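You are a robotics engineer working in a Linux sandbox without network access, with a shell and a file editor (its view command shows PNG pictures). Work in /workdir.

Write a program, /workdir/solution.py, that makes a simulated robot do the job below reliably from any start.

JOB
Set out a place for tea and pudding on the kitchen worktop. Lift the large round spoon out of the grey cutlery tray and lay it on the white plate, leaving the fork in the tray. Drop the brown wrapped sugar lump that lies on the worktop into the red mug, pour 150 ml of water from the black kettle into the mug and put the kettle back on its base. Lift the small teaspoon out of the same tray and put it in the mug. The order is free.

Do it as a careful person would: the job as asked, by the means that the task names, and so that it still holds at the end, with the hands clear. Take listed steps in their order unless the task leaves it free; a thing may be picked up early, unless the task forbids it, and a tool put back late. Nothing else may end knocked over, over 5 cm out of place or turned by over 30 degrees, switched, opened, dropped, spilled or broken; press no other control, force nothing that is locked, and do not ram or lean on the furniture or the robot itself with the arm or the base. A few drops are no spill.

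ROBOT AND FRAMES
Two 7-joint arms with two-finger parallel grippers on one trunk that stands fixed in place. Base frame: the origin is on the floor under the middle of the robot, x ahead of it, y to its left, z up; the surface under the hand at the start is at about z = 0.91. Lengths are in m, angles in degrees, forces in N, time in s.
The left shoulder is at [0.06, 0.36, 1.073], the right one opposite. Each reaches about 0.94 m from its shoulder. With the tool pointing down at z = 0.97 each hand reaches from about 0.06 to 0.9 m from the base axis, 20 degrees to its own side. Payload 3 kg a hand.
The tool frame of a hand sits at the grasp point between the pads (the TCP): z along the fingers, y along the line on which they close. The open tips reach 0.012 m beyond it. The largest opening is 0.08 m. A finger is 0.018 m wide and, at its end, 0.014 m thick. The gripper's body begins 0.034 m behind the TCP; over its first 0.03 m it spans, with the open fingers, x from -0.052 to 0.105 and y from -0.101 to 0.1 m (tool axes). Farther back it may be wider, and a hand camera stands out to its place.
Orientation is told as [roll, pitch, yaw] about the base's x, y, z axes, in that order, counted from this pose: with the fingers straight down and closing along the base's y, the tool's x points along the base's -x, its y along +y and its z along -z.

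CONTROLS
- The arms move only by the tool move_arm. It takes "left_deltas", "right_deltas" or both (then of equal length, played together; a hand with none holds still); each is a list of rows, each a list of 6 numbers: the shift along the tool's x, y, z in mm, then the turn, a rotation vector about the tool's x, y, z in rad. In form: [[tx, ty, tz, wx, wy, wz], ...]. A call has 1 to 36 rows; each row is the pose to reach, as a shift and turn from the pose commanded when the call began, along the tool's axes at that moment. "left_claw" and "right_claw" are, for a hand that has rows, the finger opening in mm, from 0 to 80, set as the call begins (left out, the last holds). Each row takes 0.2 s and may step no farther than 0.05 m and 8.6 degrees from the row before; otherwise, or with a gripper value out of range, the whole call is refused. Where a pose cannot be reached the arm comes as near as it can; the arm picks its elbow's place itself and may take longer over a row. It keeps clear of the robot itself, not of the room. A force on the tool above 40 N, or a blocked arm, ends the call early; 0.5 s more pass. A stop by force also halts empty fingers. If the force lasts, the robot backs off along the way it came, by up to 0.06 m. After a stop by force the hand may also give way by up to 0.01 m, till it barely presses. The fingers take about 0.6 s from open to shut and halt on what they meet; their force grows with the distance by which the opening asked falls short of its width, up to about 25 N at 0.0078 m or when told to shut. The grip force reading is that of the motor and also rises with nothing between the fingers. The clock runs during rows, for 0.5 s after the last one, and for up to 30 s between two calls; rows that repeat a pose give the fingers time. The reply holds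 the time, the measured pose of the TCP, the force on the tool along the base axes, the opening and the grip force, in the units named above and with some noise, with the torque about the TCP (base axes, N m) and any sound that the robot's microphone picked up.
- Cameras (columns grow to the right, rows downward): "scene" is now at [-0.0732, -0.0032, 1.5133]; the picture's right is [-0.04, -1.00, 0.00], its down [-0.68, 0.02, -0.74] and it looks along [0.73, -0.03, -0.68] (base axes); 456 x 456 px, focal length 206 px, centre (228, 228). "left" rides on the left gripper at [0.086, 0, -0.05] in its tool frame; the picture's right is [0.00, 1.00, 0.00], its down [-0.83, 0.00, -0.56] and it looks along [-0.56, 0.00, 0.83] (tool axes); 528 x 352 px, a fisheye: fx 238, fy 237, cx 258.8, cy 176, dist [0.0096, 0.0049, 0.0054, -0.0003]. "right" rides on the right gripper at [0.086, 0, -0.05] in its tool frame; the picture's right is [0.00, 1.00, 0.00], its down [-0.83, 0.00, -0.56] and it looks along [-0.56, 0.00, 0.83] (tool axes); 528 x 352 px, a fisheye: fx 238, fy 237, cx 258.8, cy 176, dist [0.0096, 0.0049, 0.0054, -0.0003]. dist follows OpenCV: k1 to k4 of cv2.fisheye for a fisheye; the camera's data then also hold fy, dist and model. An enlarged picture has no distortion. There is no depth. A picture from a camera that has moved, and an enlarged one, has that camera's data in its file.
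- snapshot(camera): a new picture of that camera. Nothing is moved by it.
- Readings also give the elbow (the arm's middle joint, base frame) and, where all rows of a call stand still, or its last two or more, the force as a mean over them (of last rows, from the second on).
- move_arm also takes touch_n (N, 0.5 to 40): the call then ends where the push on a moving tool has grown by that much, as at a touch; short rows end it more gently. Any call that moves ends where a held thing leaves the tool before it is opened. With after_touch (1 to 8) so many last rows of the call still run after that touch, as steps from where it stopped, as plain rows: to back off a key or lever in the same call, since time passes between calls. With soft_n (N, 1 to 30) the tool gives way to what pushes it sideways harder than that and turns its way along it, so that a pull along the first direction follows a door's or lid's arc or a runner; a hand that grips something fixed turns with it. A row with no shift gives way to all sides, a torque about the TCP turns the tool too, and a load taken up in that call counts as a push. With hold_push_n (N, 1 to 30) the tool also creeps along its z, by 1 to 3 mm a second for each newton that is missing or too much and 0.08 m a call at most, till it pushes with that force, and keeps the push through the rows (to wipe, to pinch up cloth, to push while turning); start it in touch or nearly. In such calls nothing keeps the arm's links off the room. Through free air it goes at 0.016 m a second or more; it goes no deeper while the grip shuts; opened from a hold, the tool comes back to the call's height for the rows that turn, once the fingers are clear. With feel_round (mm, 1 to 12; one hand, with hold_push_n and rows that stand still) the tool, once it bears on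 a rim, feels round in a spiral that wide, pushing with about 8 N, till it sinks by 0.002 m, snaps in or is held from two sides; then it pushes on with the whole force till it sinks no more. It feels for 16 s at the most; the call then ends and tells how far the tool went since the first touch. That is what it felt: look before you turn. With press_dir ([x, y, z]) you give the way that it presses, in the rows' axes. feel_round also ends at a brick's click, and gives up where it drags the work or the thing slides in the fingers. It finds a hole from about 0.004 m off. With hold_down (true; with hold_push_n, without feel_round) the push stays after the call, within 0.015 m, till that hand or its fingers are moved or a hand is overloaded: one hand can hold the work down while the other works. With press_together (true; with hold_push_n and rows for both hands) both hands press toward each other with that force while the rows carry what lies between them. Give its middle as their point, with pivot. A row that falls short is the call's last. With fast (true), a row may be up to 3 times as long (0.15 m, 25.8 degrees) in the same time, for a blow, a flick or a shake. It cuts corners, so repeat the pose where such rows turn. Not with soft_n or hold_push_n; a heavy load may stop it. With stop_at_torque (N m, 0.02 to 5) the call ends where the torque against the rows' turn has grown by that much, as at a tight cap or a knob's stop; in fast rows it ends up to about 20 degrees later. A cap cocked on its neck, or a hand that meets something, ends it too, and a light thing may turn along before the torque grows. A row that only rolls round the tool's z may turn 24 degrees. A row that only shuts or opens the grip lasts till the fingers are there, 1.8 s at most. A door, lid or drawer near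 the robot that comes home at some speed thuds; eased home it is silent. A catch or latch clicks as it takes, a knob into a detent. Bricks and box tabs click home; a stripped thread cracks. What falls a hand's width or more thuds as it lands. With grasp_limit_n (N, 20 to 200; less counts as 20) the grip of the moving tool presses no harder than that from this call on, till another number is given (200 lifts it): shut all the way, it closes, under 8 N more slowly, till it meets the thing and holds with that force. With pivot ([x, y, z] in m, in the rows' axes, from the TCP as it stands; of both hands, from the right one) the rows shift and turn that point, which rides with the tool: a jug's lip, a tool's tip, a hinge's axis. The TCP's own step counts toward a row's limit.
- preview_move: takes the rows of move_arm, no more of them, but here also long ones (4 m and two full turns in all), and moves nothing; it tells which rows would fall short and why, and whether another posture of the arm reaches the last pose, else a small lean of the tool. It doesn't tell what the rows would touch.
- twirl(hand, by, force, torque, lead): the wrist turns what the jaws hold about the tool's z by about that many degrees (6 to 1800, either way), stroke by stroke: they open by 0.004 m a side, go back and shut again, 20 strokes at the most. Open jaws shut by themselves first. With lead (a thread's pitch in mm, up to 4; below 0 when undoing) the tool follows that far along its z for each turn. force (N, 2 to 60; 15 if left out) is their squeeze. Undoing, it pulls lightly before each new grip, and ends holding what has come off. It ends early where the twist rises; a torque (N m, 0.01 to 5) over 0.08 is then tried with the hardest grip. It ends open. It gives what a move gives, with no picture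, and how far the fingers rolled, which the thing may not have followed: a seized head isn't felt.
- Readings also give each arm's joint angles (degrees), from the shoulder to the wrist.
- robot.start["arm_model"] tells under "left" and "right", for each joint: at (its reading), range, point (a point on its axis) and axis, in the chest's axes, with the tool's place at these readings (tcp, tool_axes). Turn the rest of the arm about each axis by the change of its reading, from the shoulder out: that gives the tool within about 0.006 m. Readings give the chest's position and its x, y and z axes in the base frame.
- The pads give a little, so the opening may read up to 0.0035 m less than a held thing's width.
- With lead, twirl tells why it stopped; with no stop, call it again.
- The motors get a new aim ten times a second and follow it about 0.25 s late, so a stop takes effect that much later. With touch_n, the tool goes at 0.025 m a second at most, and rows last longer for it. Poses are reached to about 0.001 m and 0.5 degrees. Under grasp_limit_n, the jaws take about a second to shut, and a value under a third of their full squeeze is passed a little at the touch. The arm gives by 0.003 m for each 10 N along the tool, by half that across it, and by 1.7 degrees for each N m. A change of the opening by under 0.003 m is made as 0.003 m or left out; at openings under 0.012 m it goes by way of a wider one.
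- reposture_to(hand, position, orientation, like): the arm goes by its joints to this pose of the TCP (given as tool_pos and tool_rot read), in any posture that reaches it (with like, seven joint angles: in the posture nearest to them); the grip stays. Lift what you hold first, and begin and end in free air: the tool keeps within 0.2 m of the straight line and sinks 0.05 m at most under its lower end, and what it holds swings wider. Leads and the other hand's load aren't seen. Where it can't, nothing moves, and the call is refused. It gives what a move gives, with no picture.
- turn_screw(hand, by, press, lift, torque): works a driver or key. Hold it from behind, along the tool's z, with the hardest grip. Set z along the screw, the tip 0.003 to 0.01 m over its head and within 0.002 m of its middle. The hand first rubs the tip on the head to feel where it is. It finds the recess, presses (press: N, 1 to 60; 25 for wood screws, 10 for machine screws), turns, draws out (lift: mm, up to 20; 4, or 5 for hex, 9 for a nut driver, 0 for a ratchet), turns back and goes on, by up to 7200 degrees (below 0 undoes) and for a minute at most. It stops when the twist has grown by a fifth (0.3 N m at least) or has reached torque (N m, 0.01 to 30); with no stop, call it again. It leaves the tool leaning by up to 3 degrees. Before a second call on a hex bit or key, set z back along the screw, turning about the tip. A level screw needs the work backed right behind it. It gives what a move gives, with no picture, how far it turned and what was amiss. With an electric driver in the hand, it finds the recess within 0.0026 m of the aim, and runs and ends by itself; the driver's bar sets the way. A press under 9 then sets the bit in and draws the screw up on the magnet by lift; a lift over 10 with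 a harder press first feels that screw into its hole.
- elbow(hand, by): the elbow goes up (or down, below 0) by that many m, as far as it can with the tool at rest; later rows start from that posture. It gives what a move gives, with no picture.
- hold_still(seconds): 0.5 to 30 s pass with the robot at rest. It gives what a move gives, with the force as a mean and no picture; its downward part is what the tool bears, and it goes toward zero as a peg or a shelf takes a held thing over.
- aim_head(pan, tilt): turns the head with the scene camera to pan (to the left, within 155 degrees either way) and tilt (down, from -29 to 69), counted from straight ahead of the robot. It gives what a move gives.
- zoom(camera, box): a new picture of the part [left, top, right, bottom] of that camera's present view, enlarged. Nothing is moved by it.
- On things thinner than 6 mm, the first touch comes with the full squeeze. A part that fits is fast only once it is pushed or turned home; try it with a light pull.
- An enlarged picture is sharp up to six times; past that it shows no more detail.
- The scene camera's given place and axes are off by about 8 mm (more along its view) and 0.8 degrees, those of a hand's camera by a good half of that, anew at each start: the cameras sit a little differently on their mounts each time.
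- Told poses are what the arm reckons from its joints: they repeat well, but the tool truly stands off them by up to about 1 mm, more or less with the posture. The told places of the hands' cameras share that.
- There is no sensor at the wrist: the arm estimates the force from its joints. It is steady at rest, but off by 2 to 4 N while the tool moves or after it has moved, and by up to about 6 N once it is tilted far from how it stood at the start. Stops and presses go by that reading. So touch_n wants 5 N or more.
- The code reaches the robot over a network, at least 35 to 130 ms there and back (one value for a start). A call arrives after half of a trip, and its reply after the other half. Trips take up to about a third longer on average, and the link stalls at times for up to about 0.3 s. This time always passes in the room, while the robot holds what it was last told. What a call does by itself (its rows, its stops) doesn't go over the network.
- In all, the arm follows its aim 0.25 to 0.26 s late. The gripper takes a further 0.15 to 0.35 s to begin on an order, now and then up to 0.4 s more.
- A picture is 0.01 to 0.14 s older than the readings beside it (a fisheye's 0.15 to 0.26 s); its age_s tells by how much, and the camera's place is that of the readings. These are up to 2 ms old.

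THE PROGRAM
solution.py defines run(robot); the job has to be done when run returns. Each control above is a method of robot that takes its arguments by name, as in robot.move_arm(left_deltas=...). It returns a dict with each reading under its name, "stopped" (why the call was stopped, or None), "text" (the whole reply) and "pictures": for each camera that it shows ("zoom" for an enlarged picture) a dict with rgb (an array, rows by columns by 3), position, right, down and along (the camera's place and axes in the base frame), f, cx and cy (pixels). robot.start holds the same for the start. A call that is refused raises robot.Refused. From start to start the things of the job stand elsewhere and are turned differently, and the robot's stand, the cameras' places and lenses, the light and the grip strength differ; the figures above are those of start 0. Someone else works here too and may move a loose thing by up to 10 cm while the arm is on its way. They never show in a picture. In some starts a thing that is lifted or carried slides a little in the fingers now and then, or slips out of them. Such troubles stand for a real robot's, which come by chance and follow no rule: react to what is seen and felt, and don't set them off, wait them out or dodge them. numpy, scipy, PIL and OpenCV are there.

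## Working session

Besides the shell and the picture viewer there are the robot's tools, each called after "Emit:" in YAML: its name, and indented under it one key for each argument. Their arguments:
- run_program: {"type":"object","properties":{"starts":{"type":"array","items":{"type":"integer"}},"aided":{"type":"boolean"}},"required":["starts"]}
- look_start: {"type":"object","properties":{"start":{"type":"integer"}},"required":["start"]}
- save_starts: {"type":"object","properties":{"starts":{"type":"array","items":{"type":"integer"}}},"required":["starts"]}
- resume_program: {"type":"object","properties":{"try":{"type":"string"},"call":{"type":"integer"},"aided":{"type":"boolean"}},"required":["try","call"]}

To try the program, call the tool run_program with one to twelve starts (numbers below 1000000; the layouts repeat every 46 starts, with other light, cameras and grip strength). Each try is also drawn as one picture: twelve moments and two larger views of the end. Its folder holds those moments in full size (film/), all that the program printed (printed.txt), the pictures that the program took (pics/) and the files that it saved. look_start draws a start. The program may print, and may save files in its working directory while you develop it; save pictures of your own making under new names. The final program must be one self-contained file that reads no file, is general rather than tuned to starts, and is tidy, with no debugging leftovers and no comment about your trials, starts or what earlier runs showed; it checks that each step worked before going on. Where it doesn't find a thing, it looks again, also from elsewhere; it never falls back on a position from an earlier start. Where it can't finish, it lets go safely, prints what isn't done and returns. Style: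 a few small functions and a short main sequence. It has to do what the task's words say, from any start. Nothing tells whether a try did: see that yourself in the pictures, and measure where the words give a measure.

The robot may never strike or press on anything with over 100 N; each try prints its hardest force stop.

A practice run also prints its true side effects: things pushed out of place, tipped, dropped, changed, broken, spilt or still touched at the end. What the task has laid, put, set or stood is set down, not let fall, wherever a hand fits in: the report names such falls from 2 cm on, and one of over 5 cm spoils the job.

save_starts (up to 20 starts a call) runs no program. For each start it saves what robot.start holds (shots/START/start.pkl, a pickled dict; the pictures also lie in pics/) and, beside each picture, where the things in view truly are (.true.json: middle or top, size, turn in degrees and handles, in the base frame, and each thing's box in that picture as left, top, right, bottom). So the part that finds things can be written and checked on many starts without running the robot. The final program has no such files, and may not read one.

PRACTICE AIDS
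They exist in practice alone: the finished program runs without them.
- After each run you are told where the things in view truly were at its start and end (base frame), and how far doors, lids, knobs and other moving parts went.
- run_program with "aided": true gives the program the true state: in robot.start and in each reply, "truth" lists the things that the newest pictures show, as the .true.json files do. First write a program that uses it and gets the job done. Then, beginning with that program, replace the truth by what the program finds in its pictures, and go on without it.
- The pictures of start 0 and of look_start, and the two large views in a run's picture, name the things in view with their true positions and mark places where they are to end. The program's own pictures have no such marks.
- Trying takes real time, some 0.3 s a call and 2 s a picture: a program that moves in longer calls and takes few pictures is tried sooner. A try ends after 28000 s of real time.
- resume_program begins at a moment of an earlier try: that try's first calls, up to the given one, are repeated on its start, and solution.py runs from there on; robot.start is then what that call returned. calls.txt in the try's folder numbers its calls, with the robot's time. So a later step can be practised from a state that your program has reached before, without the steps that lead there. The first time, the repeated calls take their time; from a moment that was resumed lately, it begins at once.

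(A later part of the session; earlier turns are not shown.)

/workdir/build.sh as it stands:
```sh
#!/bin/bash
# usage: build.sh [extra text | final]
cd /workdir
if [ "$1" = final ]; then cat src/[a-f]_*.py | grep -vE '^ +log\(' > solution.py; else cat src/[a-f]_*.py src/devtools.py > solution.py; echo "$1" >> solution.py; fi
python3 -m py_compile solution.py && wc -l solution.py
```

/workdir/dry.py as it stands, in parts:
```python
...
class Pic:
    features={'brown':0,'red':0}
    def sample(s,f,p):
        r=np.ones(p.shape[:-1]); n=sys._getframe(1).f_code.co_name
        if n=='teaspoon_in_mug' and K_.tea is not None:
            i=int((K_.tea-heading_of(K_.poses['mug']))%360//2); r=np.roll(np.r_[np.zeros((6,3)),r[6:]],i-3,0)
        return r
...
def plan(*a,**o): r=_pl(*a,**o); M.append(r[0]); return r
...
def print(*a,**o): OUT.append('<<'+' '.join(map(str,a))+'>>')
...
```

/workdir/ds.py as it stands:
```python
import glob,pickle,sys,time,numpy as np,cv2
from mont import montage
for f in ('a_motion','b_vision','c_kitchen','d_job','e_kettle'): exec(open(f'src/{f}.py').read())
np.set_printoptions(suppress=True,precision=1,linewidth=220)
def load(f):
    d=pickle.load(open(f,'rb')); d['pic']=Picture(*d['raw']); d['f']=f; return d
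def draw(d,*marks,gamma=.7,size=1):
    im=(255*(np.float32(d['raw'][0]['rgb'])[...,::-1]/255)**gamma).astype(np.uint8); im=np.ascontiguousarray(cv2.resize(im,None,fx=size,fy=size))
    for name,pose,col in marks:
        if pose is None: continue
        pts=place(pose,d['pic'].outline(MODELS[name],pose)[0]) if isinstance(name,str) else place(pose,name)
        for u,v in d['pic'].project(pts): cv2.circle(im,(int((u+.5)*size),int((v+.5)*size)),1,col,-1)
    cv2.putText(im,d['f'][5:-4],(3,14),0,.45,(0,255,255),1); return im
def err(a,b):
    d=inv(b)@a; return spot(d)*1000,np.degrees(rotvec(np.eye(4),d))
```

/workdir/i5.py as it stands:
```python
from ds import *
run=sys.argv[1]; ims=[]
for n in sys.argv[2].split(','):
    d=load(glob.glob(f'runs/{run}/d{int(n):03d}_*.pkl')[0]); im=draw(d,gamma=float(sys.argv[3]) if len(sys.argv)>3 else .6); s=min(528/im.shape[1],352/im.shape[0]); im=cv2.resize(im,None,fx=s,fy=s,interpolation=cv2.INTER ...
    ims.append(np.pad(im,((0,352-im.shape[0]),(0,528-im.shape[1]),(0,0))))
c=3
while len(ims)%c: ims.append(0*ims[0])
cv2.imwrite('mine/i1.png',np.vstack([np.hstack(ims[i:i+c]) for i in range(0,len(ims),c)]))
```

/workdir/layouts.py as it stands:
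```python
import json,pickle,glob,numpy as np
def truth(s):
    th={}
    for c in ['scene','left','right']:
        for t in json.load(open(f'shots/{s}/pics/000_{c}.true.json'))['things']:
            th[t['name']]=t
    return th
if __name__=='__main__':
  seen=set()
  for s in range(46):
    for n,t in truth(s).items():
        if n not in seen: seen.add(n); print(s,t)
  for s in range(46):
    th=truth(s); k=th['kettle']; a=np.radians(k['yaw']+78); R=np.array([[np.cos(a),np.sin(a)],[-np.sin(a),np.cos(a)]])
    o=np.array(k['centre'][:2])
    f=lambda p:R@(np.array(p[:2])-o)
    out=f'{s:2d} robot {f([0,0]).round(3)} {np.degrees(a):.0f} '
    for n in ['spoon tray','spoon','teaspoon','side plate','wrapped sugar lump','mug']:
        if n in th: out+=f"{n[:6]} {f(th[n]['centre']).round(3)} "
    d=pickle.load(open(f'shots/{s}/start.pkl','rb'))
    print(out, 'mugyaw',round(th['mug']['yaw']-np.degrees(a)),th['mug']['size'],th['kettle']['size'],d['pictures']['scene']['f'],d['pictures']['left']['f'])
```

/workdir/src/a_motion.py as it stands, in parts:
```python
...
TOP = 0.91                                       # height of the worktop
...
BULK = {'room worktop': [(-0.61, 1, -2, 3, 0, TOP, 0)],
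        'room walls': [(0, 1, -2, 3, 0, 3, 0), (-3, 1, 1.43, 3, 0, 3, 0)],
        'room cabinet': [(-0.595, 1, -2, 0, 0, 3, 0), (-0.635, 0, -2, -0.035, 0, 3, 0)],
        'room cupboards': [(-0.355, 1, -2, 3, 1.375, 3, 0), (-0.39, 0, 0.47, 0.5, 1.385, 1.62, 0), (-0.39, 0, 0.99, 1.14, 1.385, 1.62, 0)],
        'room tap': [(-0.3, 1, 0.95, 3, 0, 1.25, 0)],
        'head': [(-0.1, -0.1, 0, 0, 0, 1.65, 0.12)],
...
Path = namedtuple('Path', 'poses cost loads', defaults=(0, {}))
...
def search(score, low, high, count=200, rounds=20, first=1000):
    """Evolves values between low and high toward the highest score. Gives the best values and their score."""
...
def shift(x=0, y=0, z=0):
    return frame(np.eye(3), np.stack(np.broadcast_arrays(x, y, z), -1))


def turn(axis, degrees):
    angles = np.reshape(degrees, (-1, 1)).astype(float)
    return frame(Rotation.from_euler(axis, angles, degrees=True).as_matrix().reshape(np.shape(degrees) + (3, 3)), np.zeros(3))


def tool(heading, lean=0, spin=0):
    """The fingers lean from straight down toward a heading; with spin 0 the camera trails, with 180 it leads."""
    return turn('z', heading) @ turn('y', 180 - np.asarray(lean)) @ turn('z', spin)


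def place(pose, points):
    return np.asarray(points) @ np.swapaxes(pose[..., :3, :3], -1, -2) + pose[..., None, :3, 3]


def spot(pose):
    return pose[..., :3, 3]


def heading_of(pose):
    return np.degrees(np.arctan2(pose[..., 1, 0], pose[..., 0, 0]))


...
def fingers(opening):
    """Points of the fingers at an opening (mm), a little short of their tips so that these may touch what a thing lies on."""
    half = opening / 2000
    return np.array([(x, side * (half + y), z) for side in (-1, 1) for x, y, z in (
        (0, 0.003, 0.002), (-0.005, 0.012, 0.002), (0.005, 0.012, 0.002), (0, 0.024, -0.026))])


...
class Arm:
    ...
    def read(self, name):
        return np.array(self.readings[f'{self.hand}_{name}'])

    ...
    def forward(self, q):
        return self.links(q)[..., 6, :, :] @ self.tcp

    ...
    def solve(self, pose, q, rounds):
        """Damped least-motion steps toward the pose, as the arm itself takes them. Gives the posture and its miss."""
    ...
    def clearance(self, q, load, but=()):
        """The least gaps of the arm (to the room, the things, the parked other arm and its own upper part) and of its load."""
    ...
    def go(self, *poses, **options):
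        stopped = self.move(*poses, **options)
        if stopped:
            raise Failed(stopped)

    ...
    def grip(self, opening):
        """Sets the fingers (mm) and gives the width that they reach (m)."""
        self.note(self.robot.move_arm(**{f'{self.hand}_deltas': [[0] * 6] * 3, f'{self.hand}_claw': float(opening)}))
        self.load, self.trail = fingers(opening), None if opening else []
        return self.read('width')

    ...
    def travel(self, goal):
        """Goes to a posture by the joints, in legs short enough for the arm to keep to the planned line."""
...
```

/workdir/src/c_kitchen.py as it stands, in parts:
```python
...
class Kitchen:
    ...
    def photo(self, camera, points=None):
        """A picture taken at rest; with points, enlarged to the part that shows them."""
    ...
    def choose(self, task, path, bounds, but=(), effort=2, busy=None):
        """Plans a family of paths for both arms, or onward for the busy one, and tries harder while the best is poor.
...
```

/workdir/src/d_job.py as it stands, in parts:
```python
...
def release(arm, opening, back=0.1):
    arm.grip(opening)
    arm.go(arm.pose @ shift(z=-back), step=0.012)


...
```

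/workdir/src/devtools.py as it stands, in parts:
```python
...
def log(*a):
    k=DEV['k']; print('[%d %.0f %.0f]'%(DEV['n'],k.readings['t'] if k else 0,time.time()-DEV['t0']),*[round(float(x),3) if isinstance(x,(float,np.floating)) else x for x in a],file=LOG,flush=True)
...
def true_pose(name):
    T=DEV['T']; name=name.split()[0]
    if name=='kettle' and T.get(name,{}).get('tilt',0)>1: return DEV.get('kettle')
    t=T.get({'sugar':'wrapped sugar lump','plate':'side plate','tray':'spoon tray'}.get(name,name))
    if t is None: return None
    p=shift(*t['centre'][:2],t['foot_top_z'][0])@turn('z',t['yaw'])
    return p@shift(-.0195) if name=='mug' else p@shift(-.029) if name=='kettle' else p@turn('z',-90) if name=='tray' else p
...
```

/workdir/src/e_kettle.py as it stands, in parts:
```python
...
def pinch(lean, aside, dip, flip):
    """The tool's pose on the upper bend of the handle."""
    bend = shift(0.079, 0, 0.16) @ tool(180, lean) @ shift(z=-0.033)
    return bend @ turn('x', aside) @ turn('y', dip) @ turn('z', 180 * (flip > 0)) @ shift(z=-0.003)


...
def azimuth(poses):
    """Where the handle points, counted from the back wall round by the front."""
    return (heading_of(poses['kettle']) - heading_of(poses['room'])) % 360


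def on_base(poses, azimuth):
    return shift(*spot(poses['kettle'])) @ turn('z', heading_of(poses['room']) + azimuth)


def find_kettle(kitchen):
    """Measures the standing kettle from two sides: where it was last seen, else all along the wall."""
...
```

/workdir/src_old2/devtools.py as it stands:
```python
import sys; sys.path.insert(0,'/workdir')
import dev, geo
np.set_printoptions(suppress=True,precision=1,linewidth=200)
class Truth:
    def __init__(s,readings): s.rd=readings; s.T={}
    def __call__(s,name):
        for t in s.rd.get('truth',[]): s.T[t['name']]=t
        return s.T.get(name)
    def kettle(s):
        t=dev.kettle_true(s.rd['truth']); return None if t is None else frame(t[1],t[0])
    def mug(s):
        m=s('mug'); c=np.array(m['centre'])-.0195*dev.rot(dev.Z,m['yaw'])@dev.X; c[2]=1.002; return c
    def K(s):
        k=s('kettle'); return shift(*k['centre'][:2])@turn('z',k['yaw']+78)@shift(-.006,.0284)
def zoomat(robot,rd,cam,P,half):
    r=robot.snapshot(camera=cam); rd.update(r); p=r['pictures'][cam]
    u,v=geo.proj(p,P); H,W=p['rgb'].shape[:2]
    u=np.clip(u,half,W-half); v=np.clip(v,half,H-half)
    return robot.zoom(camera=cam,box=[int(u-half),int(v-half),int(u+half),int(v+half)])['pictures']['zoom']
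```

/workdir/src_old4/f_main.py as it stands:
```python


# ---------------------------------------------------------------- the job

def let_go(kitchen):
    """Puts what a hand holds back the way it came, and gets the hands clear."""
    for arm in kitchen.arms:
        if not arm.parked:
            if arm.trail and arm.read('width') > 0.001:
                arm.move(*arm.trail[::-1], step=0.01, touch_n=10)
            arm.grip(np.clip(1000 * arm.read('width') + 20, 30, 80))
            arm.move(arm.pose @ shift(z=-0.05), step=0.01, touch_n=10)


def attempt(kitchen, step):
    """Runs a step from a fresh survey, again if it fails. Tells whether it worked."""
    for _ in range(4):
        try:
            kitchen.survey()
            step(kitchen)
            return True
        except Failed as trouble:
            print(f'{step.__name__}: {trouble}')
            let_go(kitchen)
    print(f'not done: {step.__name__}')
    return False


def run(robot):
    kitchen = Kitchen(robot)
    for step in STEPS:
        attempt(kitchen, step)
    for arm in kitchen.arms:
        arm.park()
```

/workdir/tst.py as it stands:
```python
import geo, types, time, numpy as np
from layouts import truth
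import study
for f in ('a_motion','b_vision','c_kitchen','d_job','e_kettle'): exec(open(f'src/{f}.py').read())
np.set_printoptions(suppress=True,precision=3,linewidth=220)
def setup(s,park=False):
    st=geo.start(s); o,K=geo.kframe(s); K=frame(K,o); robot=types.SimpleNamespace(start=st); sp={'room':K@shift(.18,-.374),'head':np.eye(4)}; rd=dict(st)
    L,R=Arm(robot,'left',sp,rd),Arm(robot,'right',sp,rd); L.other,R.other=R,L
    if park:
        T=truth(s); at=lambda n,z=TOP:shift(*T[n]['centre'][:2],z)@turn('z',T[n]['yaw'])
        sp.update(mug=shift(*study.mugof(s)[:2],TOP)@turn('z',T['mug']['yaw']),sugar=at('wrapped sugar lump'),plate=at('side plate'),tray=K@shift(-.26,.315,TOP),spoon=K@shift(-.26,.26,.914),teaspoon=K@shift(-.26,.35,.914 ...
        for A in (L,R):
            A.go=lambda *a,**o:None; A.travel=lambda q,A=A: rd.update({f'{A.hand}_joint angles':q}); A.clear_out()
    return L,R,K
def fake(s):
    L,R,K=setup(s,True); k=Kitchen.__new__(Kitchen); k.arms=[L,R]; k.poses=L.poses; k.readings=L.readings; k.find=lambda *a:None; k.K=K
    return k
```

View /workdir/shots/45/pics/000_scene.png

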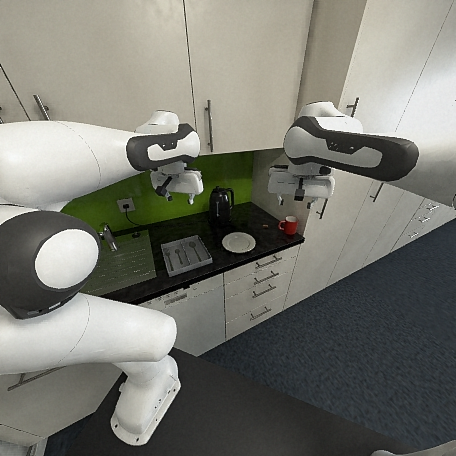

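```bash
cd /workdir && export OMP_NUM_THREADS=1 OPENBLAS_NUM_THREADS=1; python3 - <<'EOF'
s=open('dry.py').read()
s=s.replace("    features={'brown':0,'red':0}\n    def sample(s,f,p):\n","    features={'brown':0,'red':0}; rgb=1\n    def sample(s,f,p):\n        if f==1: return np.ones(p.shape)\n")
open('dry.py','w').write(s)
EOF
cat > j6.py <<'EOF'
exec(open('tst.py').read())
k=fake(45); P=k.poses; L=k.arms[0]
P['mug']=P['room']@shift(-.55,.25,TOP)
import sys
for name,bl in (('now',(15,75)),('wide',(-20,75))):
  for by in (-6,-15,-30):
    def path(*values):
        turning = [on_base(P, azimuth(P) + by * share) @ pinch(*values) for share in np.linspace(0, 1, 4)]
        return Path([turning[0] @ shift(z=-0.06), *turning, turning[-1] @ shift(z=-0.05)],0, {0: fingers(48)})
    m,v,q=L.plan(path,[bl,(-75,75),(-25 if name=='now' else -70,25 if name=='now' else 70),(-1,1)],False,['kettle handle'],4)
    pp=path(*v).poses; q1,miss=L.solve(pp[1],q,20)
    print(name,by,round(m,3),v.round(1),q.round(),'miss',miss.round(4),np.round(L.clearance(q1,fingers(48),['kettle handle']),3))
EOF
python3 j6.py & timeout 550 python3 dry.py "[45]"; wait
```

```text
now -6 -0.055 [15.  58.  22.2  1. ] [ 17.  56. -29.  43. -20.  46. -35.] miss 0.0218 [-0.01   0.003]
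now -15 -0.05 [19.2 71.7 16.8  0.3] [ 16.  56. -21.  45. -51.  47. -23.] miss 0.0224 [-0.006  0.002]
now -30 -0.049 [15.  65.1 18.4  0.5] [ 15.  54. -20.  46. -42.  47. -25.] miss 0.0207 [-0.008  0.002]
wide -6 -0.045 [17.4 73.1 18.9  0.6] [ 12.  51. -13.  53. -63.  44. -16.] miss 0.0113 [-0.007  0.006]
wide -15 -0.045 [16.7 73.8 19.2  1. ] [ 15.  50. -18.  55. -60.  41. -15.] miss 0.0077 [-0.007  0.006]
wide -30 -0.051 [26.8 60.9 49.6  0.5] [ -3.  44.   4.  60. -26.  27. -57.] miss 0.006 [-0.014  0.011]
45 mug:l1.05++ pour:l1.38 <<no arm can turn the kettle>> pour:l1.44 pour:l1.39 pour:l1.45 pour:l1.43 <<not done: pour water>> sugar:l1.08++ teaspoon:l1.20++ <<no arm can handle the mug>> <<not done: return mug>>  | yaw 4 legs 124 5055 worst 0.025 306s route 1 max 0.1
```

```bash
cd /workdir && cat > src/x9.py <<'EOF'
def knob(heading,lean,flip): return shift(-0.01,0,0.231)@tool(heading,lean,180*(flip>0))@shift(z=-0.001)
def twist(kitchen):
    poses=kitchen.poses; find_kettle(kitchen); by=-35
    def path(*values):
        turning = [on_base(poses, azimuth(poses) + by * share) @ knob(*values) for share in np.linspace(0, 1, 9)]
        return Path([turning[0] @ shift(z=-0.06), *turning, turning[-1] @ shift(z=-0.05)], (values[1]-55)**2/5000, {0: fingers(48)})
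    values, q, arm = kitchen.choose('turn the kettle', path, [(-180,180),(30,80),(-1,1)], ['kettle handle'])
    _, start, *turning, _ = path(*values).poses
    arm.travel(q); arm.grip(48); arm.go(start, step=0.008, touch_n=12); kitchen.photo(arm.hand); arm.grip(0)
    log('az',azimuth(poses),arm.read('gripper_force'),arm.read('wrist_torque')*1000)
    for t in (turning[:2],turning[2:5],turning[5:]):
        arm.go(*t, step=0.008, swing=4); kitchen.photo(arm.hand); log('true az',heading_of(true_pose('kettle')),spot(true_pose('kettle'))*1000,arm.read('width'),arm.read('wrist_torque')*1000,arm.read('contact_force'))
    release(arm, 48, 0.05); find_kettle(kitchen); log('az',azimuth(poses))
STEPS=[(twist,lambda k:True)]
EOF
./build.sh "$(cat src/x9.py)"
```

```text
1453 solution.py
```

Emit:
run_program:
  starts: [45,91]
  aided: true

```text
start 45: the program ran to its end; ended at 83 s after 54 calls; force stops 0; side effects: none; picture: runs/051_start45/film.png
truly, at the start (base frame, m): spoon middle [0.548, 0.442, 0.917], turned 45.0 degrees; side plate middle [0.69, 0.239, 0.921], turned 128.0 degrees; wrapped sugar lump middle [0.923, 0.122, 0.916], turned -83.0 degrees; mug middle [0.909, -0.014, 0.956], turned 111.0 degrees; kettle middle [0.94, 0.426, 1.03], turned -33.0 degrees; teaspoon middle [0.484, 0.505, 0.917], turned 45.0 degrees; spoon tray middle [0.509, 0.481, 0.925], turned 135.0 degrees; fork middle [0.449, 0.541, 0.917], turned 45.0 degrees; dishwasher rinse key middle [0.335, 0.44, 0.835], slid to -0.0 (shut 0.0, open 0.003)
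truly, at the end (base frame, m): spoon middle [0.548, 0.442, 0.917], turned 45.0 degrees; side plate middle [0.69, 0.239, 0.921], turned 128.0 degrees; wrapped sugar lump middle [0.923, 0.122, 0.916], turned -83.0 degrees; mug middle [0.909, -0.014, 0.956], turned 111.0 degrees; kettle middle [0.931, 0.415, 1.03], turned -64.0 degrees; teaspoon middle [0.484, 0.505, 0.917], turned 45.0 degrees; fork middle [0.449, 0.541, 0.917], turned 45.0 degrees; tap lever middle [0.423, 0.883, 1.064], turned to -0.0 degrees (shut 0.0, open 28.0); spoon tray middle [0.509, 0.481, 0.925], turned 135.0 degrees
truly, parts that move: dishwasher rinse key slides from 0 (shut) to 3 (open) mm: -0 at the start, -0 to -0 on the way, -0 at the end; dishwasher quick key slides from 0 (shut) to 3 (open) mm: -0 at the start, -0 to -0 on the way, -0 at the end; dishwasher start key slides from 0 (shut) to 3 (open) mm: -0 at the start, -0 to -0 on the way, -0 at the end; tap lever turns from 0 (shut) to 28 (open) degrees: -0 at the start, -0 to -0 on the way, -0 at the end; dishwasher eco key slides from 0 (shut) to 3 (open) mm: -0 at the start, -0 to -0 on the way, -0 at the end; dishwasher power key slides from 0 (shut) to 3 (open) mm: -0 at the start, -0 to -0 on the way, -0 at the end; kettle lid turns from 0 (shut) to 82 (open) degrees: -0 at the start, -0 to 0.2 on the way, -0 at the end; kettle switch turns from 0 (shut) to 14 (open) degrees: 0 at the start, 0 to 0 on the way, 0 at the end

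start 91: the program ran to its end; ended at 82 s after 54 calls; force stops 0; side effects: none; picture: runs/051_start91/film.png
truly, at the start (base frame, m): spoon middle [0.548, 0.442, 0.917], turned 45.0 degrees; side plate middle [0.69, 0.239, 0.921], turned 128.0 degrees; wrapped sugar lump middle [0.923, 0.122, 0.916], turned -83.0 degrees; mug middle [0.909, -0.014, 0.956], turned 111.0 degrees; kettle middle [0.94, 0.426, 1.03], turned -33.0 degrees; teaspoon middle [0.484, 0.506, 0.917], turned 45.0 degrees; spoon tray middle [0.509, 0.481, 0.925], turned 135.0 degrees; fork middle [0.449, 0.541, 0.917], turned 45.0 degrees
truly, at the end (base frame, m): spoon middle [0.548, 0.442, 0.917], turned 45.0 degrees; side plate middle [0.69, 0.239, 0.921], turned 128.0 degrees; wrapped sugar lump middle [0.923, 0.122, 0.916], turned -83.0 degrees; mug middle [0.909, -0.014, 0.956], turned 111.0 degrees; kettle middle [0.94, 0.425, 1.03], turned -42.0 degrees; teaspoon middle [0.484, 0.506, 0.917], turned 45.0 degrees; fork middle [0.449, 0.541, 0.917], turned 45.0 degrees; tap lever middle [0.422, 0.884, 1.064], turned to -0.0 degrees (shut 0.0, open 28.0); spoon tray middle [0.509, 0.481, 0.925], turned 135.0 degrees
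truly, parts that move: tap lever turns from 0 (shut) to 28 (open) degrees: -0 at the start, -0 to -0 on the way, -0 at the end; kettle lid turns from 0 (shut) to 82 (open) degrees: -0 at the start, -0 to -0 on the way, -0 at the end; kettle switch turns from 0 (shut) to 14 (open) degrees: 0 at the start, 0 to 0 on the way, 0 at the end; cutlery drawer slides from 0 (shut) to 420 (open) mm: 0 at the start, 0 to 0 on the way, 0 at the end; dishwasher start key slides from 0 (shut) to 3 (open) mm: -0 at the start, -0 to -0 on the way, -0 at the end; portion drawer slides from 0 (shut) to 420 (open) mm: 0 at the start, 0 to 0 on the way, 0 at the end; dishwasher rinse key slides from 0 (shut) to 3 (open) mm: -0 at the start, -0 to -0 on the way, -0 at the end; dishwasher quick key slides from 0 (shut) to 3 (open) mm: -0 at the start, -0 to -0 on the way, -0 at the end
```

```bash
cd /workdir && cut -c1-220 runs/051_*/log.txt
```

```text
[12 12 11] ready
[15 13 17] survey [0.91, 0.66, 0.65, 0.76] plate [-1.1  7.  -0. ] tray [-4.1 -4.9 -0. ] sugar [  0.  -18.4  -0. ] mug [ 1.4 10.7  1. ] kettle [8.3 5.3 0. ]
[23 28 31] kettle 0.69 err [ 2.2 -1.   0. ] rot [0.  0.  0.1] z 0.926 base [0.916, 0.442, 0.921] true [916.2 442.4 926. ]
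[23 28 34] choose turn the kettle left [1.3, -0.28] [82.96, 57.93, -0.34] 2s
[32 50 47] grip left 0.0228
[32 50 47] az 282.794 42.2 [190. 230. 200.]
[35 52 51] true az -40.0 [917.8 439.6 926. ] 0.0228 [170. 320.   0.] [2.6 0.6 2.9]
[38 55 54] true az -52.0 [918.1 442.9 926. ] 0.0228 [ 90. 290. 220.] [0.4 0.2 3.8]
[41 58 57] true az -64.0 [918.3 441.1 926. ] 0.0228 [270. 290. 130.] [-1.5  1.2  3.9]
[51 73 73] kettle 0.7 err [3.  0.7 0. ] rot [ 0.   0.  -0.4] z 0.926 base [0.916, 0.442, 0.921] true [918.2 441.2 926. ]
[51 73 73] az 251.303
[51 73 73] === DONE twist real 63s
[12 12 11] ready
[15 13 16] survey [0.9, 0.71, 0.48, 0.75] plate [ 0.4  5.5 -0. ] tray [-6.2 -3.  -0. ] sugar [ 4.  -2.9 -0. ] mug [7. 5. 1.] kettle [3.5 5.8 0. ]
[24 29 33] kettle 0.65 err [-1.1 -2.8  0. ] rot [0. 0. 1.] z 0.926 base [0.916, 0.442, 0.921] true [915.6 442.4 926. ]
[24 29 36] choose turn the kettle left [1.3, -0.27] [84.49, 58.13, -0.84] 2s
[33 51 50] grip left 0.0229
[33 51 50] az 282.993 37.4 [340. -20.   0.]
[36 53 53] true az -36.0 [913.5 442.  926. ] 0.0228 [ 530. -170.  180.] [ 0.2 -2.7  2.6]
[39 56 57] true az -39.0 [915.5 444.3 926. ] 0.0228 [ 350. -330.  -30.] [-3.2  0.4  3.8]
[42 59 60] true az -42.0 [918.4 444.4 926. ] 0.0228 [ 350. -370.  -20.] [-3.8  2.2  4. ]
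[51 72 73] kettle 0.69 err [-2.1 -2.   0. ] rot [0.  0.  0.8] z 0.926 base [0.916, 0.442, 0.921] true [918.1 444.4 926. ]
[51 72 73] az 273.77
[51 72 73] === DONE twist real 62s
```

```bash
cd /workdir && export OMP_NUM_THREADS=1 OPENBLAS_NUM_THREADS=1; cat > j6.py <<'EOF'
exec(open('tst.py').read())
from scipy.optimize import minimize
k=fake(45); P=k.poses; L=k.arms[0]
P['mug']=P['room']@shift(-.55,.25,TOP)
print(L.low,L.high)
BULK['kettle']=[(0,0,0,0,-1,z,r) for z,r in ((.14,.074),(.166,.067),(.18,.061),(.195,.056),(.204,.048),(.212,.043),(.218,.025))]+[(-0.01, -0.01, 0, 0, -1, 0.238, 0.013)]
import sys
for az in eval(sys.argv[1]):
  K=on_base(P,az)
  def ev(q):
    T=inv(K)@L.forward(q); p=place(T,[(0,0,DEPTH)])[...,0,:]
    r=np.clip(p[...,0],RMIN,.08); miss=np.sqrt((p[...,0]-r)**2+p[...,1]**2+(p[...,2]-.1935)**2)
    return miss,np.abs(T[...,0,1]),np.minimum(*L.clearance(q,fingers(36),['kettle handle'])),T
  for RMIN,DEPTH in ((.068,.003),(.068,.007)):
    def score(q):
        m,sk,c,_=ev(q); return -m-np.maximum(sk-.2,0)*.2-3*np.maximum(.004-c,0)
    P['kettle']=K
    q,s=search(score,np.maximum(L.low+4,(-20,20,-90,0,-150,0,-200)),np.minimum(L.high-4,(60,90,90,90,150,120,110)),300,120,5000)
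    m,sk,c,T=ev(q); print(az,RMIN,DEPTH,'score %.4f miss %.4f skew %.2f clear %.4f'%(s,m,sk,c),q.round(),spot(T),'dir',T[:3,2],flush=True)
EOF
python3 j6.py "[282]" & python3 j6.py "[270,255]"; wait
```

```text
[ -80.  -58. -164.    6. -164.  -33. -209.] [164.  99. 164. 174. 164. 179. 119.]
282 0.068 0.003 score -0.0131 miss 0.0131 skew 0.03 clear 0.0040 [ 20.  67. -47.  38. -23.  44. -11.] [ 0.065 -0.014  0.202] dir [ 0.13   0.93  -0.345]
[ -80.  -58. -164.    6. -164.  -33. -209.] [164.  99. 164. 174. 164. 179. 119.]
270 0.068 0.003 score -0.0011 miss 0.0011 skew 0.18 clear 0.0051 [ 11.  63. -24.  35. -27.  44. -37.] [ 0.079 -0.003  0.196] dir [ 0.079  0.851 -0.519]
282 0.068 0.007 score -0.0279 miss 0.0279 skew 0.06 clear 0.0049 [-15.  49.  28.  58. -80.  40.  -6.] [ 0.056 -0.028  0.21 ] dir [ 0.388  0.78  -0.49 ]
270 0.068 0.007 score -0.0000 miss 0.0000 skew 0.15 clear 0.0044 [  17.   83.  -78.   18.   -6.   51. -197.] [ 0.081 -0.007  0.194] dir [-0.11   0.99  -0.086]
255 0.068 0.003 score -0.0000 miss 0.0000 skew 0.13 clear 0.0063 [ 28.  60. -46.  56. -60.  37.  22.] [ 0.075 -0.003  0.194] dir [-0.285  0.956 -0.074]
255 0.068 0.007 score -0.0000 miss 0.0000 skew 0.19 clear 0.0053 [   8.   53.   -4.   51.  -76.   52. -170.] [ 0.071 -0.006  0.196] dir [-0.307  0.905 -0.294]
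```

```bash
cd /workdir && export OMP_NUM_THREADS=1 OPENBLAS_NUM_THREADS=1; ls runs/051_start91/*.pkl | tr '\n' ' '; python3 i5.py 051_start91 $(ls runs/051_start91/*.pkl | sed 's/.*\/d\([0-9]*\)_.*/\1/' | tail -n 8 | head -n 6 | paste -sd,) .5
```

```text
runs/051_start91/d002_get_ready.pkl runs/051_start91/d004_get_ready.pkl runs/051_start91/d006_get_ready.pkl runs/051_start91/d015_survey.pkl runs/051_start91/d020_view.pkl runs/051_start91/d024_view.pkl runs/051_start91/d032_twist.pkl runs/051_start91/d036_twist.pkl runs/051_start91/d039_twist.pkl runs/051_start91/d042_twist.pkl runs/051_start91/d047_view.pkl runs/051_start91/d051_view.pkl 
```

View /workdir/mine/i1.png

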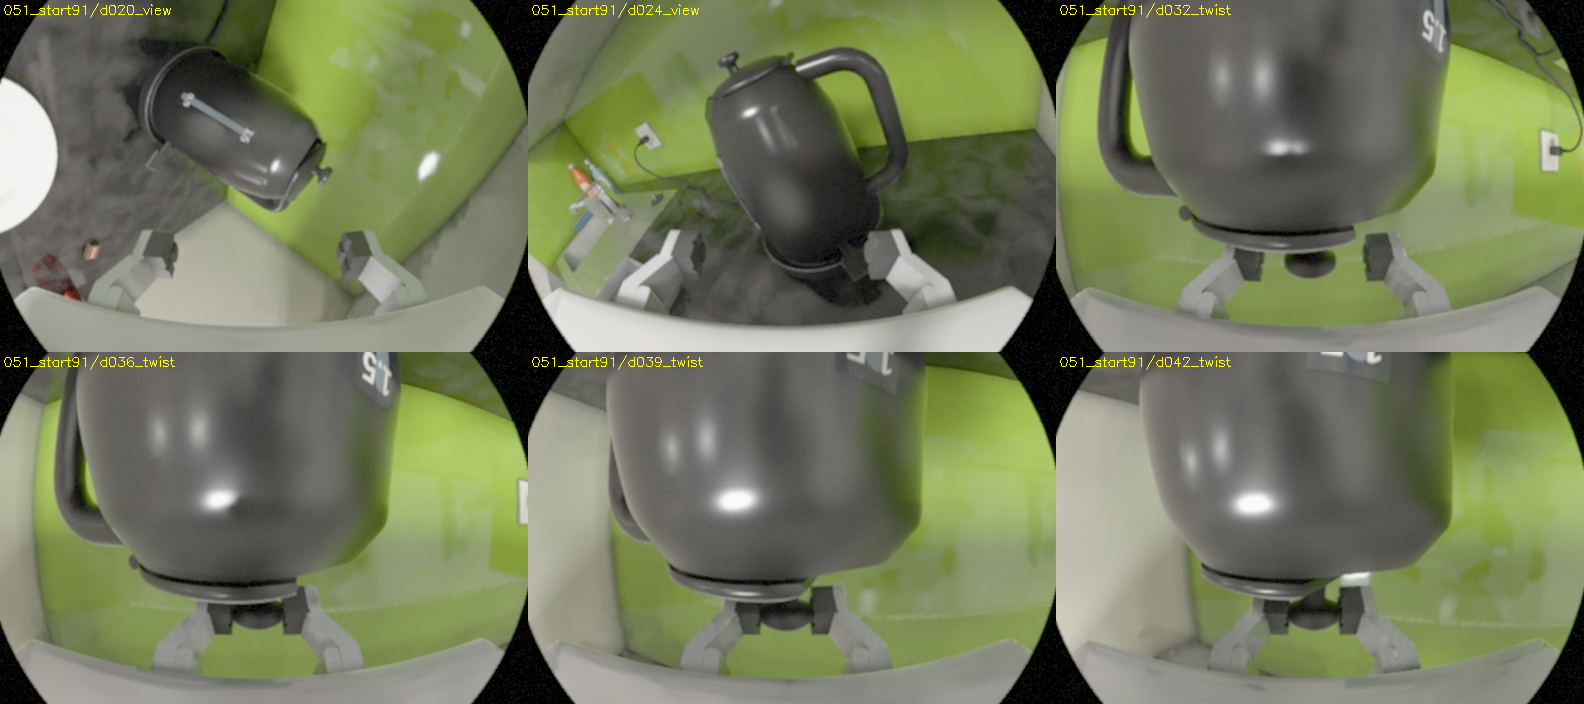

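```bash
cd /workdir && cat > src/x9.py <<'EOF'
def knob(heading,lean,flip): return shift(-0.01,0,0.231)@tool(heading,lean,180*(flip>0))@shift(z=-0.003)
def twist(kitchen):
  poses=kitchen.poses; find_kettle(kitchen)
  for by,lift,wob,step in ((-30,0,0,4),(30,.0015,0,4),(-30,0,.0015,1.5),(30,0,.003,1.5),(-30,0,0,1),(30,.003,0,4)):
    poses['kettle']=poses['kettle']@turn('z',heading_of(inv(poses['kettle'])@true_pose('kettle')))
    def path(*values):
        turning = [on_base(poses, azimuth(poses) + by * share) @ knob(*values) for share in np.linspace(0, 1, 9)]
        return Path([turning[0] @ shift(z=-0.06), *turning, turning[-1] @ shift(z=-0.05)], (values[1]-55)**2/5000, {0: fingers(48)})
    values, q, arm = kitchen.choose('turn the kettle', path, [(-180,180),(30,80),(-1,1)], ['kettle handle'])
    _, start, *turning, _ = path(*values).poses
    arm.travel(q); arm.grip(48); arm.go(start, step=0.008, touch_n=12); f0=arm.read('contact_force'); arm.grip(0)
    a0=heading_of(true_pose('kettle')); n=int(30/step)
    rows=[shift(wob*np.cos(i*np.pi/3),wob*np.sin(i*np.pi/3),lift)@on_base(poses, azimuth(poses) + by * (i+1)/n) @ knob(*values) for i in range(n)]
    arm.go(*rows, step=0.02, swing=6); f1=arm.read('contact_force'); g=arm.read('gripper_force')
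    release(arm, 48, 0.05); kitchen.photo(arm.hand); log('RESULT',(by,lift,wob,step),'turned',heading_of(true_pose('kettle'))-a0,spot(true_pose('kettle'))*1000,'grip',g,f0,f1)
STEPS=[(twist,lambda k:True)]
EOF
./build.sh "$(cat src/x9.py)"
```

```text
1455 solution.py
```

Emit:
run_program:
  starts: [91,137,183,229]
  aided: true

```text
start 91: the program ran to its end; ended at 153 s after 85 calls; force stops 0; side effects: none; picture: runs/052_start91/film.png
truly, at the start (base frame, m): spoon middle [0.548, 0.442, 0.917], turned 45.0 degrees; side plate middle [0.69, 0.239, 0.921], turned 128.0 degrees; wrapped sugar lump middle [0.923, 0.122, 0.916], turned -83.0 degrees; mug middle [0.909, -0.014, 0.956], turned 111.0 degrees; kettle middle [0.94, 0.426, 1.03], turned -33.0 degrees; teaspoon middle [0.484, 0.506, 0.917], turned 45.0 degrees; spoon tray middle [0.509, 0.481, 0.925], turned 135.0 degrees; fork middle [0.449, 0.541, 0.917], turned 45.0 degrees
truly, at the end (base frame, m): spoon middle [0.548, 0.442, 0.917], turned 45.0 degrees; side plate middle [0.69, 0.239, 0.921], turned 128.0 degrees; wrapped sugar lump middle [0.923, 0.122, 0.916], turned -83.0 degrees; mug middle [0.909, -0.014, 0.956], turned 111.0 degrees; kettle middle [0.94, 0.43, 1.03], turned -21.0 degrees; teaspoon middle [0.484, 0.506, 0.917], turned 45.0 degrees; fork middle [0.449, 0.541, 0.917], turned 45.0 degrees; tap lever middle [0.422, 0.884, 1.064], turned to -0.0 degrees (shut 0.0, open 28.0); spoon tray middle [0.509, 0.481, 0.925], turned 135.0 degrees
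truly, parts that move: tap lever turns from 0 (shut) to 28 (open) degrees: -0 at the start, -0 to -0 on the way, -0 at the end; kettle lid turns from 0 (shut) to 82 (open) degrees: -0 at the start, -0 to 2.1 on the way, -0 at the end; kettle switch turns from 0 (shut) to 14 (open) degrees: 0 at the start, 0 to 0 on the way, 0 at the end; cutlery drawer slides from 0 (shut) to 420 (open) mm: 0 at the start, 0 to 0 on the way, 0 at the end; portion drawer slides from 0 (shut) to 420 (open) mm: 0 at the start, 0 to 0 on the way, 0 at the end; dishwasher start key slides from 0 (shut) to 3 (open) mm: -0 at the start, -0 to -0 on the way, -0 at the end; dishwasher rinse key slides from 0 (shut) to 3 (open) mm: -0 at the start, -0 to -0 on the way, -0 at the end; dishwasher quick key slides from 0 (shut) to 3 (open) mm: -0 at the start, -0 to -0 on the way, -0 at the end

start 137: the program ran to its end; ended at 152 s after 83 calls; force stops 0; side effects: none; picture: runs/052_start137/film.png
truly, at the start (base frame, m): spoon middle [0.548, 0.442, 0.917], turned 45.0 degrees; side plate middle [0.69, 0.239, 0.921], turned 128.0 degrees; wrapped sugar lump middle [0.923, 0.122, 0.916], turned -83.0 degrees; mug middle [0.909, -0.014, 0.956], turned 111.0 degrees; kettle middle [0.94, 0.426, 1.03], turned -33.0 degrees; teaspoon middle [0.484, 0.505, 0.917], turned 45.0 degrees; spoon tray middle [0.509, 0.481, 0.925], turned 135.0 degrees; fork middle [0.449, 0.541, 0.917], turned 45.0 degrees; kettle lid middle [0.919, 0.44, 1.136], turned to -0.0 degrees (shut 0.0, open 82.0)
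truly, at the end (base frame, m): spoon middle [0.548, 0.442, 0.917], turned 45.0 degrees; side plate middle [0.69, 0.239, 0.921], turned 128.0 degrees; wrapped sugar lump middle [0.923, 0.122, 0.916], turned -83.0 degrees; mug middle [0.909, -0.014, 0.956], turned 111.0 degrees; kettle middle [0.946, 0.437, 1.03], turned -4.0 degrees; teaspoon middle [0.484, 0.505, 0.917], turned 45.0 degrees; fork middle [0.449, 0.541, 0.917], turned 45.0 degrees; tap lever middle [0.423, 0.883, 1.064], turned to -0.0 degrees (shut 0.0, open 28.0); spoon tray middle [0.509, 0.481, 0.925], turned 135.0 degrees
truly, parts that move: kettle lid turns from 0 (shut) to 82 (open) degrees: -0 at the start, -0 to 2.3 on the way, -0 at the end; dishwasher rinse key slides from 0 (shut) to 3 (open) mm: -0 at the start, -0 to -0 on the way, -0 at the end; dishwasher quick key slides from 0 (shut) to 3 (open) mm: -0 at the start, -0 to -0 on the way, -0 at the end; dishwasher start key slides from 0 (shut) to 3 (open) mm: -0 at the start, -0 to -0 on the way, -0 at the end; tap lever turns from 0 (shut) to 28 (open) degrees: -0 at the start, -0 to -0 on the way, -0 at the end; kettle switch turns from 0 (shut) to 14 (open) degrees: 0 at the start, 0 to 0 on the way, 0 at the end; cutlery drawer slides from 0 (shut) to 420 (open) mm: 0 at the start, 0 to 0 on the way, 0 at the end; portion drawer slides from 0 (shut) to 420 (open) mm: 0 at the start, 0 to 0 on the way, 0 at the end

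start 183: the program ran to its end; ended at 153 s after 84 calls; force stops 0; side effects: none; picture: runs/052_start183/film.png
truly, at the start (base frame, m): spoon middle [0.548, 0.442, 0.917], turned 45.0 degrees; side plate middle [0.69, 0.239, 0.921], turned 128.0 degrees; wrapped sugar lump middle [0.923, 0.122, 0.916], turned -83.0 degrees; mug middle [0.909, -0.014, 0.956], turned 111.0 degrees; kettle middle [0.94, 0.426, 1.03], turned -33.0 degrees; teaspoon middle [0.484, 0.506, 0.917], turned 45.0 degrees; spoon tray middle [0.509, 0.481, 0.925], turned 135.0 degrees; fork middle [0.449, 0.541, 0.917], turned 45.0 degrees; dishwasher rinse key middle [0.335, 0.44, 0.835], slid to -0.0 (shut 0.0, open 0.003); dishwasher quick key middle [0.308, 0.467, 0.835], slid to -0.0 (shut 0.0, open 0.003); dishwasher start key middle [0.398, 0.377, 0.815], slid to -0.0 (shut 0.0, open 0.003)
truly, at the end (base frame, m): spoon middle [0.548, 0.442, 0.917], turned 45.0 degrees; side plate middle [0.69, 0.239, 0.921], turned 128.0 degrees; wrapped sugar lump middle [0.923, 0.122, 0.916], turned -83.0 degrees; mug middle [0.909, -0.014, 0.956], turned 111.0 degrees; kettle middle [0.94, 0.429, 1.03], turned -26.0 degrees; teaspoon middle [0.484, 0.506, 0.917], turned 45.0 degrees; fork middle [0.449, 0.541, 0.917], turned 45.0 degrees; tap lever middle [0.422, 0.884, 1.064], turned to -0.0 degrees (shut 0.0, open 28.0); spoon tray middle [0.509, 0.481, 0.925], turned 135.0 degrees
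truly, parts that move: dishwasher rinse key slides from 0 (shut) to 3 (open) mm: -0 at the start, -0 to -0 on the way, -0 at the end; dishwasher quick key slides from 0 (shut) to 3 (open) mm: -0 at the start, -0 to -0 on the way, -0 at the end; dishwasher start key slides from 0 (shut) to 3 (open) mm: -0 at the start, -0 to -0 on the way, -0 at the end; dishwasher eco key slides from 0 (shut) to 3 (open) mm: -0 at the start, -0 to -0 on the way, -0 at the end; dishwasher power key slides from 0 (shut) to 3 (open) mm: -0 at the start, -0 to -0 on the way, -0 at the end; tap lever turns from 0 (shut) to 28 (open) degrees: -0 at the start, -0 to -0 on the way, -0 at the end; kettle lid turns from 0 (shut) to 82 (open) degrees: -0 at the start, -0 to 2.5 on the way, -0 at the end; kettle switch turns from 0 (shut) to 14 (open) degrees: 0 at the start, 0 to 0 on the way, 0 at the end

start 229: the program ran to its end; ended at 155 s after 86 calls; force stops 0; side effects: none; picture: runs/052_start229/film.png
truly, at the start (base frame, m): spoon middle [0.548, 0.442, 0.917], turned 45.0 degrees; side plate middle [0.69, 0.239, 0.921], turned 128.0 degrees; wrapped sugar lump middle [0.923, 0.122, 0.916], turned -83.0 degrees; mug middle [0.909, -0.014, 0.956], turned 111.0 degrees; kettle middle [0.94, 0.426, 1.03], turned -33.0 degrees; teaspoon middle [0.484, 0.505, 0.917], turned 45.0 degrees; spoon tray middle [0.509, 0.481, 0.925], turned 135.0 degrees; kettle lid middle [0.919, 0.44, 1.136], turned to -0.0 degrees (shut 0.0, open 82.0); fork middle [0.449, 0.541, 0.917], turned 45.0 degrees
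truly, at the end (base frame, m): spoon middle [0.548, 0.442, 0.917], turned 45.0 degrees; side plate middle [0.69, 0.239, 0.921], turned 128.0 degrees; wrapped sugar lump middle [0.923, 0.122, 0.916], turned -83.0 degrees; mug middle [0.909, -0.014, 0.956], turned 111.0 degrees; kettle middle [0.942, 0.429, 1.03], turned -27.0 degrees; kettle base top [0.916, 0.442, 0.927], turned 45.0 degrees; teaspoon middle [0.484, 0.505, 0.917], turned 45.0 degrees; fork middle [0.449, 0.541, 0.917], turned 45.0 degrees; spoon tray middle [0.509, 0.481, 0.925], turned 135.0 degrees; tap lever middle [0.423, 0.883, 1.064], turned to -0.0 degrees (shut 0.0, open 28.0); dishwasher eco key middle [0.281, 0.493, 0.835], slid to -0.0 (shut 0.0, open 0.003); dishwasher quick key middle [0.308, 0.466, 0.835], slid to -0.0 (shut 0.0, open 0.003)
truly, parts that move: kettle lid turns from 0 (shut) to 82 (open) degrees: -0 at the start, -0 to 3 on the way, -0 at the end; tap lever turns from 0 (shut) to 28 (open) degrees: -0 at the start, -0 to -0 on the way, -0 at the end; dishwasher eco key slides from 0 (shut) to 3 (open) mm: -0 at the start, -0 to -0 on the way, -0 at the end; dishwasher quick key slides from 0 (shut) to 3 (open) mm: -0 at the start, -0 to -0 on the way, -0 at the end; dishwasher power key slides from 0 (shut) to 3 (open) mm: -0 at the start, -0 to -0 on the way, -0 at the end; kettle switch turns from 0 (shut) to 14 (open) degrees: 0 at the start, 0 to 0 on the way, 0 at the end; cutlery drawer slides from 0 (shut) to 420 (open) mm: 0 at the start, 0 to 0 on the way, 0 at the end; portion drawer slides from 0 (shut) to 420 (open) mm: 0 at the start, 0 to 0 on the way, 0 at the end
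```

```bash
cd /workdir && grep -E "RESULT|PRINT|STOP" runs/052_*/log.txt | cut -c1-220
```

```text
runs/052_start137/log.txt:[35 58 71] RESULT (-30, 0, 0, 4) turned -5.0 [920.1 442.9 926. ] grip 23.0 [0.9 1.5 2.1] [-0.6  2.1  2. ]
runs/052_start137/log.txt:[44 74 87] RESULT (30, 0.0015, 0, 4) turned 7.0 [918.1 442.9 926. ] grip 22.4 [0.4 0.6 1.8] [2.5 4.  0.4]
runs/052_start137/log.txt:[53 92 108] RESULT (-30, 0, 0.0015, 1.5) turned -6.0 [917.8 445.5 926. ] grip 23.2 [2.3 0.6 3. ] [-1.3  1.6  3.5]
runs/052_start137/log.txt:[62 111 129] RESULT (30, 0, 0.003, 1.5) turned 21.0 [919.1 437.  926. ] grip 22.8 [0.4 1.9 2.7] [ 1.6 -3.   4.6]
runs/052_start137/log.txt:[71 131 146] RESULT (-30, 0, 0, 1) turned -11.0 [917.2 443.2 926. ] grip 22.7 [2.  1.2 2.9] [2.  1.4 1.8]
runs/052_start137/log.txt:[80 147 161] RESULT (30, 0.003, 0, 4) turned 23.0 [917.1 439.  926. ] grip 22.7 [1.  1.8 3.2] [1.1 1.1 1.6]
runs/052_start183/log.txt:[36 58 66] RESULT (-30, 0, 0, 4) turned -6.0 [916.5 444.3 926. ] grip 36.1 [-0.1 -0.7 -0.6] [ 0.  -0.6 -1.2]
runs/052_start183/log.txt:[45 73 81] RESULT (30, 0.0015, 0, 4) turned 5.0 [915.  442.2 926. ] grip 35.7 [ 0.4 -0.6 -0.1] [ 3.5  1.7 -1.3]
runs/052_start183/log.txt:[54 92 102] RESULT (-30, 0, 0.0015, 1.5) turned -23.0 [916.2 442.3 926. ] grip 35.5 [1.7 0.  0.1] [ 1.4 -1.9  0. ]
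runs/052_start183/log.txt:[63 110 119] RESULT (30, 0, 0.003, 1.5) turned 29.0 [915.4 439.6 926. ] grip 35.7 [-0.6  0.2 -0.1] [-0.8 -3.6 -0.1]
runs/052_start183/log.txt:[72 130 139] RESULT (-30, 0, 0, 1) turned -27.0 [914.4 442.8 926. ] grip 36.4 [ 0.4 -0.4 -0.7] [ 1.3 -0.5 -0.9]
runs/052_start183/log.txt:[81 146 152] RESULT (30, 0.003, 0, 4) turned 29.0 [913.9 441.7 926. ] grip 36.1 [ 0.2 -0.3 -0.2] [ 0.8  0.5 -4.3]
runs/052_start229/log.txt:[37 59 63] RESULT (-30, 0, 0, 4) turned -6.0 [916.5 444.3 926. ] grip 30.8 [-2.4 -2.2 -2.1] [-3.5 -1.8 -3.1]
runs/052_start229/log.txt:[46 75 78] RESULT (30, 0.0015, 0, 4) turned 11.0 [915.4 439.6 926. ] grip 31.3 [-3.1 -2.2 -1.7] [-0.9 -1.6 -3.3]
runs/052_start229/log.txt:[55 94 98] RESULT (-30, 0, 0.0015, 1.5) turned -27.0 [915.4 442.8 926. ] grip 31.1 [-2.2 -1.6 -1.9] [-1.7 -4.6 -2.9]
runs/052_start229/log.txt:[64 112 116] RESULT (30, 0, 0.003, 1.5) turned 29.0 [916.9 441.7 926. ] grip 30.9 [-2.8 -3.3 -2.9] [-2.  -4.7 -3. ]
runs/052_start229/log.txt:[73 132 137] RESULT (-30, 0, 0, 1) turned -29.0 [916.4 442.8 926. ] grip 31.4 [-2.5 -2.4 -2.2] [-1.7 -3.4 -2.2]
runs/052_start229/log.txt:[82 148 153] RESULT (30, 0.003, 0, 4) turned 28.0 [916.2 442.2 926. ] grip 31.0 [-3.2 -2.6 -2.7] [-3.6 -2.3 -4.2]
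runs/052_start91/log.txt:[37 59 67] RESULT (-30, 0, 0, 4) turned -7.0 [914.8 443.6 926. ] grip 37.0 [ 2.5 -1.3  1.2] [-1.5 -1.7  0.2]
runs/052_start91/log.txt:[46 74 84] RESULT (30, 0.0015, 0, 4) turned 15.0 [912.7 441.3 926. ] grip 37.3 [ 0.2 -1.4  0.4] [-1.9 -0.3 -0.8]
runs/052_start91/log.txt:[55 92 105] RESULT (-30, 0, 0.0015, 1.5) turned -23.0 [915.  442.9 926. ] grip 37.1 [ 2.  -2.7  1.7] [-0.4 -3.2 -0.2]
runs/052_start91/log.txt:[64 111 125] RESULT (30, 0, 0.003, 1.5) turned 27.0 [914.1 439.9 926. ] grip 36.2 [-0.4 -0.5  0.1] [-0.4 -5.4  2.6]
runs/052_start91/log.txt:[73 131 144] RESULT (-30, 0, 0, 1) turned -29.0 [912.7 441.5 926. ] grip 36.9 [ 1.5 -2.3 -0.2] [ 0.7 -0.8  0.5]
runs/052_start91/log.txt:[82 147 158] RESULT (30, 0.003, 0, 4) turned 30.0 [912.9 440.4 926. ] grip 36.9 [-0.7 -0.3  0.2] [ 1.3 -4.  -2.4]
```

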